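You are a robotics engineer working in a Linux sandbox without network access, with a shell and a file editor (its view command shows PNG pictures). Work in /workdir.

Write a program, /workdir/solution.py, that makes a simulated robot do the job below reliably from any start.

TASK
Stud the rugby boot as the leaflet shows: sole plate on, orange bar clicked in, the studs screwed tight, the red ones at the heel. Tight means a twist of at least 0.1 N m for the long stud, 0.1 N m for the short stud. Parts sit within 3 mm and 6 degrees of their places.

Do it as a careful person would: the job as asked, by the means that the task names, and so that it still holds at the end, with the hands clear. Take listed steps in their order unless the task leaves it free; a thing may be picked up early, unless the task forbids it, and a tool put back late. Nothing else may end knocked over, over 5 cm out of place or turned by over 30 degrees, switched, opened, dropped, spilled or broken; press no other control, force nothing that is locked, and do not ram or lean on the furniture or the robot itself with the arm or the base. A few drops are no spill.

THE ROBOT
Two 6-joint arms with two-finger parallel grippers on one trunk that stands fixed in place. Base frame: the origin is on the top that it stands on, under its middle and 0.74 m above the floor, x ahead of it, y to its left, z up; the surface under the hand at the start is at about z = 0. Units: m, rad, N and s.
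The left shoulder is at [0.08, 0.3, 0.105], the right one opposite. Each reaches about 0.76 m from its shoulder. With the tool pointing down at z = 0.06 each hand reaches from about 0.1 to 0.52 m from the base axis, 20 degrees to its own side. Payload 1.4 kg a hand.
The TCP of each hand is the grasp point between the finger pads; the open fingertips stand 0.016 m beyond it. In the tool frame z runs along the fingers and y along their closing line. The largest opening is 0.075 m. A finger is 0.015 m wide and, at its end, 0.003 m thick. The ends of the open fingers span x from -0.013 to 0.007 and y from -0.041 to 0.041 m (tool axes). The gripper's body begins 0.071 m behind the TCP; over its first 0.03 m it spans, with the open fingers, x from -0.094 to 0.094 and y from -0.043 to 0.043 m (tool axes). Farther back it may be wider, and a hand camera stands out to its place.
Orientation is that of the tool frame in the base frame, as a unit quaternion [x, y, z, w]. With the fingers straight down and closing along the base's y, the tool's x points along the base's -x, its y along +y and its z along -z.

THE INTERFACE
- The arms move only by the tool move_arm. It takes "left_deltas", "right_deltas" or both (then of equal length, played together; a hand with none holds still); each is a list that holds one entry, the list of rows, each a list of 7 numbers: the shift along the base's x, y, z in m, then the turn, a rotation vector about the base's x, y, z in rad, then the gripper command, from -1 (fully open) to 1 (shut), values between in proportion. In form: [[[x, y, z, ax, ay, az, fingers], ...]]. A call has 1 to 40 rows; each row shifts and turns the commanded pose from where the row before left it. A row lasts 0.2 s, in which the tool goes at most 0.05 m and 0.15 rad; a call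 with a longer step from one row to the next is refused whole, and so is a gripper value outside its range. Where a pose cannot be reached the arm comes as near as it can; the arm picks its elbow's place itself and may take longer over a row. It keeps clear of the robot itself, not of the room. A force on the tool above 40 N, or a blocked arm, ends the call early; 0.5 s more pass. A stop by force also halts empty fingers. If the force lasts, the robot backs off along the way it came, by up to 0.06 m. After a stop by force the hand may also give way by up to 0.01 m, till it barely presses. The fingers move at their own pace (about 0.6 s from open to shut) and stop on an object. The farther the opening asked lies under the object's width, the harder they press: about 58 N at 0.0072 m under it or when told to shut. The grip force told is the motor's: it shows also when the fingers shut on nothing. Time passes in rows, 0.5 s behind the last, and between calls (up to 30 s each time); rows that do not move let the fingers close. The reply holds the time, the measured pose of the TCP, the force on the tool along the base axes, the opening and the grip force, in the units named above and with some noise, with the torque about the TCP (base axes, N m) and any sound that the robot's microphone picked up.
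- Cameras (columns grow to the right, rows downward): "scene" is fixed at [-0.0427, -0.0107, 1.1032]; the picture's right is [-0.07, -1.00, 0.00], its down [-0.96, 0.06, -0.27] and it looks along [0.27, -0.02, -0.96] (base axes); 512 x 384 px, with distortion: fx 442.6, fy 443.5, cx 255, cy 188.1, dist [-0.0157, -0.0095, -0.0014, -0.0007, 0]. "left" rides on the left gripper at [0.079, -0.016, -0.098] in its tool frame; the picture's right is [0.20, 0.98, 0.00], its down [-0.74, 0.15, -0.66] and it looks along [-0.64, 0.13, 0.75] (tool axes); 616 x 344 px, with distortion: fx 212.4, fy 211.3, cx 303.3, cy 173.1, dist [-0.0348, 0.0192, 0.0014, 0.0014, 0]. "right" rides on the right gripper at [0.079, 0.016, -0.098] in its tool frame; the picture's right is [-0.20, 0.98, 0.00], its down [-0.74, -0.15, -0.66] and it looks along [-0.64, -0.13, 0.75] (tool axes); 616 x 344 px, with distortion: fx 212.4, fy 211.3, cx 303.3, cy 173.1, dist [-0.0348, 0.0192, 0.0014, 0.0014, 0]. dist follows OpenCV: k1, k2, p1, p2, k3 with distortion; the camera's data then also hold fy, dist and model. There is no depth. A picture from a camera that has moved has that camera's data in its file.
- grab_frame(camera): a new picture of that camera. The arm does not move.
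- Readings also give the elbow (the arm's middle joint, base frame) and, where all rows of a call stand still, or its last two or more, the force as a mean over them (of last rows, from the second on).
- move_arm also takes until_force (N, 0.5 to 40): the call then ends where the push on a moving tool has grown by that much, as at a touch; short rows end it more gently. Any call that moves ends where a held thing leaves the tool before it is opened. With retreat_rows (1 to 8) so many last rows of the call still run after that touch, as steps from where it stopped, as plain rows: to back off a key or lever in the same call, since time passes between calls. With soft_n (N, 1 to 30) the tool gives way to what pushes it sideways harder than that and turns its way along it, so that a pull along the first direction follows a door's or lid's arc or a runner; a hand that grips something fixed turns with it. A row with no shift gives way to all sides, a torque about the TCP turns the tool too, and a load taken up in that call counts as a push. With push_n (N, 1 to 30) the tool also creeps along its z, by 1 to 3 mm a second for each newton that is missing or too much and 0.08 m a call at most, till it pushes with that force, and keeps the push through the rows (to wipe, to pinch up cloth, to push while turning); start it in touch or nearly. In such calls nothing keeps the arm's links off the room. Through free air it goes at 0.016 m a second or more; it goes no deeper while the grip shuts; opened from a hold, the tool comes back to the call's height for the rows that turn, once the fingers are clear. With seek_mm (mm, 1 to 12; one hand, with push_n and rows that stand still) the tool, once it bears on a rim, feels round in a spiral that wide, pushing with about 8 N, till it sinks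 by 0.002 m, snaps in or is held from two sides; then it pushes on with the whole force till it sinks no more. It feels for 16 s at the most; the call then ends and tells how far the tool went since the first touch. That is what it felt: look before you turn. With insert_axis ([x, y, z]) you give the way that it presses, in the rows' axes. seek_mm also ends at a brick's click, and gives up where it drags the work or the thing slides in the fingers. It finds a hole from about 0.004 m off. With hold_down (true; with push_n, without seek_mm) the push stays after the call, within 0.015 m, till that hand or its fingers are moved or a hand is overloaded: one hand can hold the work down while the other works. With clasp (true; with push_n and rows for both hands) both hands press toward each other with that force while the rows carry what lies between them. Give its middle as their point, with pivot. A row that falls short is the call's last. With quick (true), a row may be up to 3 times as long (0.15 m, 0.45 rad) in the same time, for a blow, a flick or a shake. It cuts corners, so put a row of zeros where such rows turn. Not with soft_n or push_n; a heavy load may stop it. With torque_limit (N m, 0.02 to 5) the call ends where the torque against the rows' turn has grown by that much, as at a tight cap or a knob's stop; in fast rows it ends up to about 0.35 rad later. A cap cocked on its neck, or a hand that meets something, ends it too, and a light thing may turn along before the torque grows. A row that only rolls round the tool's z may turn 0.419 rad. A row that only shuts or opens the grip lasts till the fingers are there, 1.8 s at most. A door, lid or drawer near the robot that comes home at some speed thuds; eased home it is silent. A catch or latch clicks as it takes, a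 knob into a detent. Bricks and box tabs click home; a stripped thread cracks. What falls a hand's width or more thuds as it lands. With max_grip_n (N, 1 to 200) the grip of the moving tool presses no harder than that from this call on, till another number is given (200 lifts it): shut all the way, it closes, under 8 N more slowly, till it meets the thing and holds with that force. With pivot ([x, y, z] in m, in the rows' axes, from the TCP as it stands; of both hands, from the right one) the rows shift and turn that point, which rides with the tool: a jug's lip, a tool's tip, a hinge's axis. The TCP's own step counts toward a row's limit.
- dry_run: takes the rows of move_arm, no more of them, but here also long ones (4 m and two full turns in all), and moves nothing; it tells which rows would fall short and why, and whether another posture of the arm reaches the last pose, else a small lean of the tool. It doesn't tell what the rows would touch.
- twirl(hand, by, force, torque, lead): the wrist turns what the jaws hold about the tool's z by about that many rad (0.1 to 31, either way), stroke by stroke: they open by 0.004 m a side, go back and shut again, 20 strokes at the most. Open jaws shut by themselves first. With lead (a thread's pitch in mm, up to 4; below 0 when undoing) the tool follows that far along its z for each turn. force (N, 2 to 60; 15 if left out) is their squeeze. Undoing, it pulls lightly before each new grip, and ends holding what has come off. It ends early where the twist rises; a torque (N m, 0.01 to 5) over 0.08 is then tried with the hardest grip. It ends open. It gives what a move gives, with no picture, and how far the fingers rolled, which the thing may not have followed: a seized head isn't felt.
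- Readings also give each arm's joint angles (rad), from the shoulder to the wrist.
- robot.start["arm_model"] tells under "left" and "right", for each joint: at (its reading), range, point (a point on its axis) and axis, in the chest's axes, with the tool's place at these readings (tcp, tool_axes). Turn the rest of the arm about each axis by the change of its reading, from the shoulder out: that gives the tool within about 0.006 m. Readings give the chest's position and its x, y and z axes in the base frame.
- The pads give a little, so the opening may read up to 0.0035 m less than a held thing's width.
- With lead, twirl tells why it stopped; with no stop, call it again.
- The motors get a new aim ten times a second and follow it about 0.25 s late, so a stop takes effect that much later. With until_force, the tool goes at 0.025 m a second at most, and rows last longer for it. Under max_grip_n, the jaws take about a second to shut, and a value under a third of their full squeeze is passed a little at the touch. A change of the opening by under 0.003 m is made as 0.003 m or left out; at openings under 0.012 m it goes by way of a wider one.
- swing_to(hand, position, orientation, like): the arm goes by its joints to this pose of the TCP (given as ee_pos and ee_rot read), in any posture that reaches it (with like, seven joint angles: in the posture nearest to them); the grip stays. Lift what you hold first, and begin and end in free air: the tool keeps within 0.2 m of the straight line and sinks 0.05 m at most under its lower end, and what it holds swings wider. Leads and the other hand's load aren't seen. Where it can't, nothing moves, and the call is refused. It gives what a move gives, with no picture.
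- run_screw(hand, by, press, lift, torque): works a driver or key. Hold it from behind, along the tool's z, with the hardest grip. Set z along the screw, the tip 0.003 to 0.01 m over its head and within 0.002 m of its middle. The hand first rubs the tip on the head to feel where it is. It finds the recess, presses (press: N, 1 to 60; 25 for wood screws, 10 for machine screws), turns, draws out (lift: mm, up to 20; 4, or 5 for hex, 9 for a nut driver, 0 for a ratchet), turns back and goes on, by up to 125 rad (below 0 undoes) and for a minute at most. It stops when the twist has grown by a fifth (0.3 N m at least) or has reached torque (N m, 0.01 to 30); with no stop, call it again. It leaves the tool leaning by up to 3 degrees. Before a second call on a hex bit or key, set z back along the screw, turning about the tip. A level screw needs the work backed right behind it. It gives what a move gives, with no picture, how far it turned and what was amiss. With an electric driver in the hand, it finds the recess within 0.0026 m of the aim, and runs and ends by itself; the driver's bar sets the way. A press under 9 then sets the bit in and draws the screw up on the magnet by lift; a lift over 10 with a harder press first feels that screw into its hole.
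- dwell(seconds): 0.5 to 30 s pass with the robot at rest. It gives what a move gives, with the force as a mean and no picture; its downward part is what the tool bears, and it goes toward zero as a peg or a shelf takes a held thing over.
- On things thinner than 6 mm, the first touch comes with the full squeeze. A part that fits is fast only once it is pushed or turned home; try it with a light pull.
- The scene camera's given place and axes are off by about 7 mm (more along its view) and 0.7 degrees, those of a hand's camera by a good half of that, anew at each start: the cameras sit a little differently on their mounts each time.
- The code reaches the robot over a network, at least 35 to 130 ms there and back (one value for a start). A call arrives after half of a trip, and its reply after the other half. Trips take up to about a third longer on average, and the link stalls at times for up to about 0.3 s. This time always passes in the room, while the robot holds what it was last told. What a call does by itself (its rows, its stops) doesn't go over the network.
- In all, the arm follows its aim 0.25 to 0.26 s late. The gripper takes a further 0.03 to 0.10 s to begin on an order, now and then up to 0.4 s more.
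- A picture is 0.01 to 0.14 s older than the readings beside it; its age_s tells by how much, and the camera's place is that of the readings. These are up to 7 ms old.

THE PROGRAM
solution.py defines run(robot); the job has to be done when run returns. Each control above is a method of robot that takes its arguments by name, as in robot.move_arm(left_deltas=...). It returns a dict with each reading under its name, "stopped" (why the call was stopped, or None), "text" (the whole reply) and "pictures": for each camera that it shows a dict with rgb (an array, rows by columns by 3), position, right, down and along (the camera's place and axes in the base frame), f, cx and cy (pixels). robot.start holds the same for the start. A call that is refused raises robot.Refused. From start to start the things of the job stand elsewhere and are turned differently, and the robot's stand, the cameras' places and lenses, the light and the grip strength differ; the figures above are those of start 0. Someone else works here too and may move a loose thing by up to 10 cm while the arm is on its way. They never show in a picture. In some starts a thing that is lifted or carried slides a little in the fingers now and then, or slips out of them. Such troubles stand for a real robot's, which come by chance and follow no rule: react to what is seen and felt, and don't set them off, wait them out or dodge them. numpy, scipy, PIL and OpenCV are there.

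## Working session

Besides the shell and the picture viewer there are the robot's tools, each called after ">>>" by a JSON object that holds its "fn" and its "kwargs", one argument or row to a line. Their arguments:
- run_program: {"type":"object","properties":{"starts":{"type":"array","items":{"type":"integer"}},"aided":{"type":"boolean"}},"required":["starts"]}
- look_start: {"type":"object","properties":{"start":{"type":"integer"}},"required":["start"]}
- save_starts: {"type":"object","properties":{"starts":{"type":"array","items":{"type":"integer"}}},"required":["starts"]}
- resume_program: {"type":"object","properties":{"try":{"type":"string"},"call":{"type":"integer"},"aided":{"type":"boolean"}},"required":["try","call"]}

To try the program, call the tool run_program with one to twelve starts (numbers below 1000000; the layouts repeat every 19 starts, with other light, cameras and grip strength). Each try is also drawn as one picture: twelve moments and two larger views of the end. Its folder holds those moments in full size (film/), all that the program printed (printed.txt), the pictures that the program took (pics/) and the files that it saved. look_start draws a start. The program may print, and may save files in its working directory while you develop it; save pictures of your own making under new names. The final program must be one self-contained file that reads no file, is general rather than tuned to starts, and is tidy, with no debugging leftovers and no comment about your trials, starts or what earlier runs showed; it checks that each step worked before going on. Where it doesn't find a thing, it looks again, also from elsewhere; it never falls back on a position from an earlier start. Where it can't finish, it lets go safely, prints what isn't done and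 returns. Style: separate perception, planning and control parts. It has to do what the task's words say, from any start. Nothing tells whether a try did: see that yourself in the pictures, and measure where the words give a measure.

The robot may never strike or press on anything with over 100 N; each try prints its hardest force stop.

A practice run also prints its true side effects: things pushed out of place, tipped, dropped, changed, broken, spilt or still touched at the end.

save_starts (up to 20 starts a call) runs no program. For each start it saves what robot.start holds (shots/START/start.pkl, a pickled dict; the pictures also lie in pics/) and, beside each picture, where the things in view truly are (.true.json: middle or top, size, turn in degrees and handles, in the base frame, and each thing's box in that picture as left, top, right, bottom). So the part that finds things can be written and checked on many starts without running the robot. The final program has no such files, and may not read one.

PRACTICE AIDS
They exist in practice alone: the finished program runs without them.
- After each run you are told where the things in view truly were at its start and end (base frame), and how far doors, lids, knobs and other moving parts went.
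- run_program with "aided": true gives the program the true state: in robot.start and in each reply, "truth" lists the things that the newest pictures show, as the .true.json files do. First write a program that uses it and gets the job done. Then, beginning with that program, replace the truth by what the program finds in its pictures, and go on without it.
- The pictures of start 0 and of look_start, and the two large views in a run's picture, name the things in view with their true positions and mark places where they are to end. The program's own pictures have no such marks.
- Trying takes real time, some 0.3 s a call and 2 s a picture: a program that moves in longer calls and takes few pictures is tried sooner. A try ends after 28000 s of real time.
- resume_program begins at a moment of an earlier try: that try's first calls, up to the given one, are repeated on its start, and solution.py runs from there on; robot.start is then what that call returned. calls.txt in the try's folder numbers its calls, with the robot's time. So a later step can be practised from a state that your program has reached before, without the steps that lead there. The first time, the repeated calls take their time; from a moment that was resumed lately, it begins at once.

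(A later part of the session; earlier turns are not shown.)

```bash
cd /workdir && cat parts.txt && wc -l dev/p*.py dev/dbg.py dev/y4.py solution.py && cat dev/y4.py
```

```text
dev/p0_geom.py dev/p1_plan.py dev/p2_calib.py dev/p3_vision.py dev/p4_parts.py dev/p4b_spots.py dev/p5_map.py dev/p7_scene.py dev/p9_grips.py dev/p6_arm.py dev/p8_job.py
   170 dev/p0_geom.py
   185 dev/p1_plan.py
    62 dev/p2_calib.py
   297 dev/p3_vision.py
    84 dev/p4_parts.py
   137 dev/p4b_spots.py
    75 dev/p5_map.py
   230 dev/p6_arm.py
   243 dev/p7_scene.py
   428 dev/p8_job.py
   239 dev/p9_grips.py
    42 dev/dbg.py
     7 dev/y4.py
  2199 solution.py
  4398 total
def work(robot):
    job=Job(robot); robot.tag='survey'; job.survey()
    if job.attempt(job.fit_plate,4): return
    job.attempt(job.fit_bar,3)
    for k in range(6):
        job.attempt(lambda: job.fit_stud('long' if k<2 else 'short',k,strokes=2),3)
        pickle.dump(LOG,open('log.pkl','wb'))
```

```bash
cd /workdir && cat dev/p8_job.py
```

```text
# ======================================================================================
# Control: fetching things
# ======================================================================================

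# Joint vectors of the left arm with the hand above everything and its camera on the table.
OVERVIEWS = np.array([(-0.5, -0.4, 1.33, 1.5, 0, 0), (-0.35, 0, 1.15, 1.5, -0.7, 1.9),
                      (0.35, -0.2, 1.3, 1.5, -0.5, 1.8), (-0.7, -0.2, 1.2, 1.5, 0.6, -1.8)])
HOVER = 0.04
WIDTHS = {"plate": (0.038, 0.052), "bar": (0.011, 0.018), "long": (0.013, 0.031), "short": (0.013, 0.027)}
NAMES = {"plate": "sole plate", "bar": "orange bar", "long": "red stud", "short": "grey stud"}


def note(*a):
    pass


class Handler:
    """Looks for things, picks them up and lays them down, one arm at a time."""

    def __init__(self, robot):
        self.arms = [Arm(robot, hand) for hand in HANDS]
        self.scene = Scene(robot, self.arms)
        self.planner = Planner(self.scene)
        self.carried, self.turn = None, 0

    def rest(self, arm):
        if norm((arm.q - arm.rest) * JOINT_WEIGHT) > 0.03:
            arm.travel(arm.rest, self.planner.obstacles(arm))

    def go(self, arm, goal, part=None):
        """Take an arm to a joint vector, with the other arm out of its way."""
        self.rest(next(other for other in self.arms if other is not arm))
        arm.travel(goal, self.planner.obstacles(arm, part))

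    def hover(self, arm, T, height=HOVER, part=None):
        self.go(arm, arm.motors(shifted(T, height * Z)), part)

    def look(self, arm):
        view = self.scene.look(arm)
        self.scene.refresh(view, empty=not len(arm.load))
        return view

    def go_look(self, point, distance, arms=None, **how):
        options = [(arm, *self.planner.viewpoint(arm, point, distance, **how)) for arm in arms or self.arms]
        arm, goal, cost = min(options, key=lambda option: option[2])
        if not np.isfinite(cost):
            raise Trouble("there is no place to look from")
        arm.open(FULL_OPENING)
        self.go(arm, goal)
        return self.look(arm)

    def overview(self):
        """Pictures of the whole table, each time from somewhat different places. The arms begin and end at rest."""
        views, sway = [self.scene.look()], np.sin(2.4 * self.turn) * np.array([0.15, 0, 0, 0, 0.1, 0])
        self.turn += 1
        for arm in self.arms:
            arm.open(FULL_OPENING)
            for q in OVERVIEWS + sway:
                arm.drive(paced(arm.chain, [arm.q, q * MIRROR[arm.hand]], 0.04), rest=2)
                views.append(self.scene.look(arm))
            arm.drive(paced(arm.chain, [arm.q, arm.rest], 0.04))
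        return views

    def survey(self):
        """Find the large things, and look at the boot from all sides."""
        for arm in self.arms:
            if norm((arm.q - arm.rest) * JOINT_WEIGHT) > 0.03:
                lifted = np.minimum(arm.q, [9, -0.25, 9, 9, 9, 9])
                arm.drive(paced(arm.chain, [arm.q, lifted, arm.rest], 0.035))
        for _ in range(3):
            self.scene.take_in(self.overview())
            if len(self.scene.things) == len(KINDS):
                break
        if "boot" not in self.scene.things:
            raise Trouble("the boot is not in sight")
        for arm in self.arms[::-1]:
            for side in (-1.2, 0.8):
                self.go_look(self.scene.frame("boot")[:3, 3], 0.24, [arm], side=side * MIRROR[arm.hand][0], slant=0.8)

    def leads(self, kind, near):
        """Places at which to look for a thing: first those known, then those that a new overview shows."""
        if near is not None:
            yield near
        for fresh in (False, True):
            if fresh:
                note("overview", kind)
                for arm in self.arms:
                    self.rest(arm)
                self.scene.take_in_again(self.overview())
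            for _ in range(6):
                places = self.scene.places(kind)
                if places:
                    yield places[self.turn // 2 % len(places)]

    def find(self, kind, near=None):
        """Look closely at the likeliest places of a thing till it is seen."""
        for point in self.leads(kind, near):
            part = self.scene.inspect(self.go_look(point, 0.26 if kind == "plate" else 0.17), kind, point)
            if part:
                return part
            note("not there", kind, point)
            self.scene.forget(kind, point)
        raise Trouble(f"no {NAMES[kind]} is in sight")

    def approach(self, part, move):
        """Hover over a thing and look again. Returns it as it is now, and whether the move still suits it."""
        move.arm.open(move.opening)
        self.hover(move.arm, move.take, part=part)
        seen = self.scene.inspect(self.look(move.arm), part.kind, part.middle, part)
        if seen is None:
            note("gone", part)
            return self.find(part.kind), False
        seen = facing_like(seen, part)
        change = untwist(inv(footing(part)) @ footing(seen))
        move.take = footing(seen) @ inv(footing(part)) @ move.take
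        return seen, norm(change[:3]) < 0.008 and norm(change[3:]) < 0.2 and abs(seen.tilt - part.tilt) < 0.3

    def pick(self, part, move):
        """Grip a thing and lift it. Returns its pose in the tool frame."""
        arm, T = move.arm, part.T
        arm.line(shifted(move.take, 0.008 * Z))
        miss = arm.settle(move.take, [PINCH], 0.008, 0.0012, 3)
        if part.kind in STUD_LENGTH and part.tilt > 0.3 and move.take[2, 0] > 0.2:
            arm.line(shifted(move.take, -0.004 * Z), 0.004, touching=True)
            floor = apply(arm.tool, [TIP_HEEL, *TIP_CORNERS])[:, 2].min() - part.ground
            T = shifted(T, np.clip(floor, -0.004, 0.004) * Z)
            note("floor", floor)
        else:
            arm.line(move.take, 0.004)
            arm.settle(move.take, [PINCH], 0, 0.002, 2)
        note("at part", part, miss, apply(arm.tool, PINCH) - apply(move.take, PINCH))
        arm.grip(0)
        held = centred(inv(arm.tool) @ T, part.kind)
        note("gripped", arm.opening)
        if not WIDTHS[part.kind][0] < arm.opening < WIDTHS[part.kind][1]:
            self.let_go(arm, move.opening)
            raise Trouble(f"the fingers missed the {NAMES[part.kind]}")
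        self.scene.forget(part.kind, part.middle)
        arm.load, self.carried = load_balls(part.kind, held), (part, move, held)
        arm.rise(HOVER, 0.008)
        return held

    def let_go(self, arm, opening):
        arm.load, self.carried = (), None
        arm.grip(opening)
        arm.rise(HOVER, 0.01)

    def put_down(self, T):
        """Lay what is carried down with the tool in pose T. Returns where its middle is."""
        part, move, held = self.carried
        arm = move.arm
        self.hover(arm, T)
        arm.line(shifted(T, 0.006 * Z))
        arm.line(shifted(T, -0.002 * Z), 0.003, touching=True)
        part = Part(part.kind, arm.tool @ held, 0.0)
        if part.kind == "plate":
            self.scene.place_plate(part.T)
        self.let_go(arm, move.opening)
        self.look(arm)
        return part.middle

    def fetch(self, kind, seat):
        """Get a thing in hand with a grip that can put it in its seat, a pose that `seat()` tells."""
        part = self.find(kind)
        for _ in range(8):
            move = self.planner.move(part, seat())
            note("plan", part, move)
            if move.merit < 0:
                raise Trouble(f"there is no way to grip the {NAMES[kind]}")
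            if kind == "plate" and move.final and not self.scene.covered():
                self.hover(move.arm, move.leave)
                self.look(move.arm)
            try:
                part, suits = self.approach(part, move)
                if not suits:
                    continue
                self.pick(part, move)
            except Trouble:
                self.planner.failed.append(move)
                raise
            if move.final:
                return move
            part = self.find(kind, self.put_down(move.leave))
        raise Trouble(f"the {NAMES[kind]} could not be taken")

    def present(self):
        """Hold what is carried over its seat and look at both. Returns its pose in the tool frame."""
        part, move, held = self.carried
        arm = move.arm
        self.hover(arm, move.leave, HOVER + 0.01)
        if part.kind == "plate":
            seen = self.scene.plate_in_hand(self.scene.look(arm), held)
        else:
            first = self.look(arm)
            arm.line(shifted(move.leave, 0.03 * Z))
            seen = self.scene.part_in_hand([first, self.look(arm)], part.kind, held)
        note("in hand", part.kind, held, seen, arm.tool, self.scene.score / 1000)
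        if seen is None:
            raise Trouble("the sole plate does not sit right in the fingers")
        self.carried = part, move, seen
        return seen

    def recover(self):
        """After trouble: put what is in hand back where it was, or else let go of it low down, and get clear."""
        self.turn += 1
        if self.carried and len(self.carried[1].arm.load):
            arm, take = self.carried[1].arm, self.carried[1].take
            try:
                arm.rise(0.02)
                self.put_down(take)
            except Trouble:
                arm.lower(max(apply(arm.tool, PINCH)[2] - 0.02, 0.001), step=0.01, until_force=10)
        self.carried = None
        for arm in self.arms:
            if norm((arm.q - arm.rest) * JOINT_WEIGHT) > 0.03:
                self.let_go(arm, max(arm.opening + 0.012, STROKE_OPENING))
                self.rest(arm)


# ======================================================================================
# Control: the job
# ======================================================================================

BAR_SEAT = pose(SLOT - PLATE_THICKNESS * Z)
TWIST = 0.25          # N m, at which a stud counts as tight


class Job(Handler):
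    def __init__(self, robot):
        super().__init__(robot)
        self.started = {}

    def set_in(self, arm, T, spots):
        """Lower the plate over the inserts, where it is in tool pose T, and wiggle it if it catches on them."""
        def height():
            return (apply(arm.tool, spots) - apply(T, spots))[:, 2]

        arm.line(shifted(T, (PLATE_THICKNESS + 0.004) * Z), 0.008)
        miss = arm.settle(T, spots, PLATE_THICKNESS + 0.003, 0.0005, 6)
        note("hover", miss, arm.landing(T, spots)[0].mean(0))
        arm.lower(height().mean() + 0.003, step=0.002)
        note("lowered", (apply(arm.tool, spots) - apply(T, spots)).mean(0), height())
        for size in (0.002, 0.003, 0.004, 0.005):
            if height().max() < 0.45 * PLATE_THICKNESS:
                break
            level, middle = shifted(T, height().mean() * Z), apply(T, spots).mean(0)
            sway = [turned(shifted(level, size * direction(angle)), 3 * size * np.sin(1.5 * angle) * Z, middle)
                    for angle in np.arange(12) * np.pi / 3]
            arm.follow(np.array(sway + [level]), push=-1.5 * Z)
            note("wiggled", (apply(arm.tool, spots) - apply(T, spots)).mean(0), height())

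    def fit_plate(self):
        move = self.fetch("plate", lambda: self.scene.frame("boot"))
        arm, held = move.arm, self.present()
        self.set_in(arm, self.scene.frame("boot") @ inv(held), apply(held, HOLES[[0, 1, 4, 5]]))
        self.scene.place_plate(arm.tool @ held)
        self.let_go(arm, move.opening)
        self.look(arm)
        off = apply(inv(self.scene.frame("boot")) @ self.scene.frame("plate"), HOLES) - HOLES
        note("plate off", off.mean(0), off[:, 2], "plate" in self.scene.in_sight)
        if "plate" not in self.scene.in_sight or off[:, 2].max() > 0.0015 or norm(off).max() > 0.003:
            raise Trouble("the sole plate has not dropped over the inserts")

    def tuck_in(self, arm, seat, held):
        """Dip one corner of the bar into the slot, slide it into the slot's corner, and lay the bar down."""
        seat = facing_like(Part("bar", seat, 0), Part("bar", arm.tool @ held, 0)).T
        end = np.sign(held[0, 0])

        def tool(side, inward, height, pitch, roll):
            corner, R = MM * np.array([30 * end, 7 * side, 0]), rot(end * pitch * Y) @ rot(-side * roll * X)
            return seat @ at(corner + MM * np.array([-end * inward[0], -side * inward[1], height]), R, corner) @ inv(held)

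        side = max((-1, 1), key=lambda side: arm.chain.slack(arm.motors(tool(side, (5, 2), 8, 0.18, 0.12))))
        corner, dipped = apply(held, MM * np.array([30 * end, 7 * side, 0])), tool(side, (5, 2), 5, 0.18, 0.12)
        along, across = end * seat[:3, 0], side * seat[:3, 1]
        arm.line(shifted(dipped, 0.006 * Z), 0.008)
        miss = arm.settle(dipped, [corner], 0.005, 0.0007, 4)
        def where(): return apply(inv(seat) @ arm.tool, corner) * (end, side, 1) - (0.03, 0.007, 0), untwist(inv(seat) @ arm.tool @ held)[3:]
        note("hover", miss, *where())
        arm.lower((apply(arm.tool, corner) - apply(dipped, corner))[2] + 0.003, corner)
        note("dipped", *where())
        last = dipped
        for shape, push in ((((4, -0.5), 2, 0.18, 0.12), across), (((3, -0.5), 1, 0.18, 0), across),
                            (((-1, 0), 1, 0.18, 0), 1.5 * along), (((-1, 0), 1, 0, 0), along)):
            T = tool(side, *shape)
            arm.follow(between(last, T, 0.002 if shape[2] == 0.18 and shape[3] else 0.004, corner), push=push - 1.5 * Z, spot=corner)
            last = T
            note("tucked", *where())

    def fit_bar(self):
        def seat():
            return self.scene.frame("plate") @ BAR_SEAT

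        move = self.fetch("bar", seat)
        arm, snaps = move.arm, move.arm.snaps
        for _ in range(4):
            held = self.present()
            self.tuck_in(arm, seat(), held)
            if arm.snaps == snaps:
                arm.press(apply(held, 0.002 * Z), 36)
            if arm.snaps > snaps:
                break
            arm.rise(0.02)
        else:
            raise Trouble("the orange bar has not clicked in")
        self.scene.fitted("bar", seat())
        self.let_go(arm, move.opening)
        note("bar done")

    def taps(self, arm, T, tip):
        """Tap with a stud's shank round its place in tool pose T, first beside it for the height. Yields where it drops in."""
        search, levels, skids = HoleSearch(yaw_of(T)), [], [0 * Z]
        offset, gap = 0.0045 * direction(yaw_of(T) + np.pi / 2), 0.006
        arm.line(shifted(T, offset + gap * Z), 0.008, tip)
        for _ in range(20):
            target = shifted(T, offset - np.mean(skids, axis=0) + (np.median(levels[:3]) if levels else -0.001) * Z)
            arm.settle(target, [tip], gap, 0.0005 if levels else 0.001, 2)
            aim = arm.landing(target, [tip])[0][0] + apply(target, tip) - apply(T, tip)
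            arm.lower((apply(arm.tool, tip) - apply(target, tip))[2] + 0.004, tip)
            spot = apply(arm.tool, tip) - apply(T, tip)
            note("tap", offset[:2], aim[:2], spot, arm.q - arm.aim)
            if levels and spot[2] < np.median(levels[-5:]) - 0.001:
                yield
            levels.append(spot[2])
            skids.append(0.5 * (spot - aim) * (1, 1, 0))
            for place, surely in ((spot, 0.8), ((spot + aim) / 2, 0.6), (offset, 0.3)):
                search.missed(place, surely)
            offset, gap = search.likeliest(), 0.003
            arm.lower(-gap, tip)

    def catch_thread(self, arm, T, tip):
        """Turn a stud that is in its hole a little way, and try with a light pull whether its thread holds."""
        point = apply(arm.tool, tip)
        start = at(point, T[:3, :3], tip)
        arm.follow(np.array([turned(start, -angle * Z, point) for angle in np.linspace(0, CATCH, 18)]), push=-2.5 * Z)
        note("turned", apply(arm.tool, tip) - point)
        rise = (apply(arm.bear(2.0 * Z), tip) - point)[2]
        note("pulled", rise)
        if rise > 0.005:
            arm.line(shifted(start, 0.008 * Z), spot=tip)
        return rise <= 0.005

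    def start_stud(self, kind, hole):
        """Set a stud in its hole so that it holds. Returns a tool yaw at which the fingers face its flats."""
        def seat():
            return self.scene.frame("plate") @ pose(hole)

        move = self.fetch(kind, seat)
        arm = move.arm
        for _ in range(3):
            held = self.present()
            tip = apply(held, -SHANK * Z)
            T = at(seat()[:3, 3], tool_axes(yaw_of(move.leave), np.arctan2(-held[0, 2], -held[2, 2])), tip)
            if any(self.catch_thread(arm, T, tip) for _ in self.taps(arm, T, tip)):
                break
            arm.rise(0.015)
        else:
            raise Trouble("the stud's thread does not catch")
        flats = yaw_of(arm.tool) + np.pi / 6 * (arm.opening > ON_CORNERS)
        self.let_go(arm, move.opening)
        note("started", flats)
        return flats

    def screw_down(self, kind, hole, flats, strokes=60):
        """Turn a stud stroke by stroke till it bears a twist without giving. False if no stud is there."""
        seat = self.scene.frame("plate") @ pose(hole)
        arm, yaw, lean, _ = max(((arm, *self.planner.stroke(arm, seat[:3, 3])) for arm in self.arms),
                                key=lambda plan: min(plan[3], 1.2) + 0.3 * (norm(plan[0].q - plan[0].rest) > 0.2))

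        def tool(angle):
            return pinching(centre + TIP_HEIGHT * Z, tool_axes(angle, lean))

        def turn(first, last, step):
            way = wrap(last - first)
            return np.array([tool(first + part) for part in np.linspace(0, way, int(abs(way) / step) + 2)[1:]])

        centre, first = seat[:3, 3], yaw - (yaw - flats + 0.05) % STROKE
        arm.open(STROKE_OPENING)
        self.hover(arm, tool(first))
        view = self.look(arm)
        seat = self.scene.frame("plate") @ pose(hole)
        seen = self.scene.on_plate(view, kind, flat_pose(*seat[:2, 3], flats, seat[2, 3] + ENTERED))
        note("standing", arm.hand, yaw, lean, None if seen is None else seen[:3, 3] - seat[:3, 3], self.scene.score / 1000)
        centre = seat[:3, 3].copy()
        arm.line(tool(first), 0.006)
        arm.settle(tool(first), [PINCH], 0, 0.001, 3)
        for count in range(strokes):
            stopped = arm.follow(turn(first, yaw - STROKE, 0.14 if count < 28 else 0.07), touching=True, grip=0, torque_limit=TWIST)
            reached = yaw_of(arm.tool)
            note("stroke", count, apply(arm.tool, PINCH) - apply(tool(reached), PINCH), arm.opening, wrap(reached - yaw + STROKE), bool(stopped))
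            if arm.opening < WIDTHS[kind][0]:
                self.let_go(arm, STROKE_OPENING)
                return False
            if stopped:
                stopped = arm.follow(turn(reached, reached - 0.2, 0.03), touching=True, torque_limit=0.8 * TWIST)
                note("tight", bool(stopped), wrap(reached - yaw_of(arm.tool)))
                if stopped and wrap(reached - yaw_of(arm.tool)) < 0.12:
                    break
            arm.follow(turn(yaw_of(arm.tool), yaw, 0.14), grip=STROKE_OPENING)
            first = yaw
        else:
            if strokes > 50:
                raise Trouble("the stud does not get tight")
        self.scene.fitted(kind, seat)
        self.let_go(arm, STROKE_OPENING)
        return True

    def fit_stud(self, kind, k, **how):
        if k not in self.started:
            self.started[k] = self.start_stud(kind, HOLES[k])
        if not self.screw_down(kind, HOLES[k], self.started[k], **how):
            del self.started[k]
            raise Trouble("the stud is not in its hole")

    def attempt(self, step, tries=5):
        """Do a step, and after trouble do it again. Returns the last trouble if it stays undone."""
        for _ in range(tries):
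            try:
                return step()
            except Trouble as trouble:
                last = trouble
                note("trouble", str(trouble))
                try:
                    self.recover()
                except Trouble as worse:
                    note("worse", str(worse))
        return last
```

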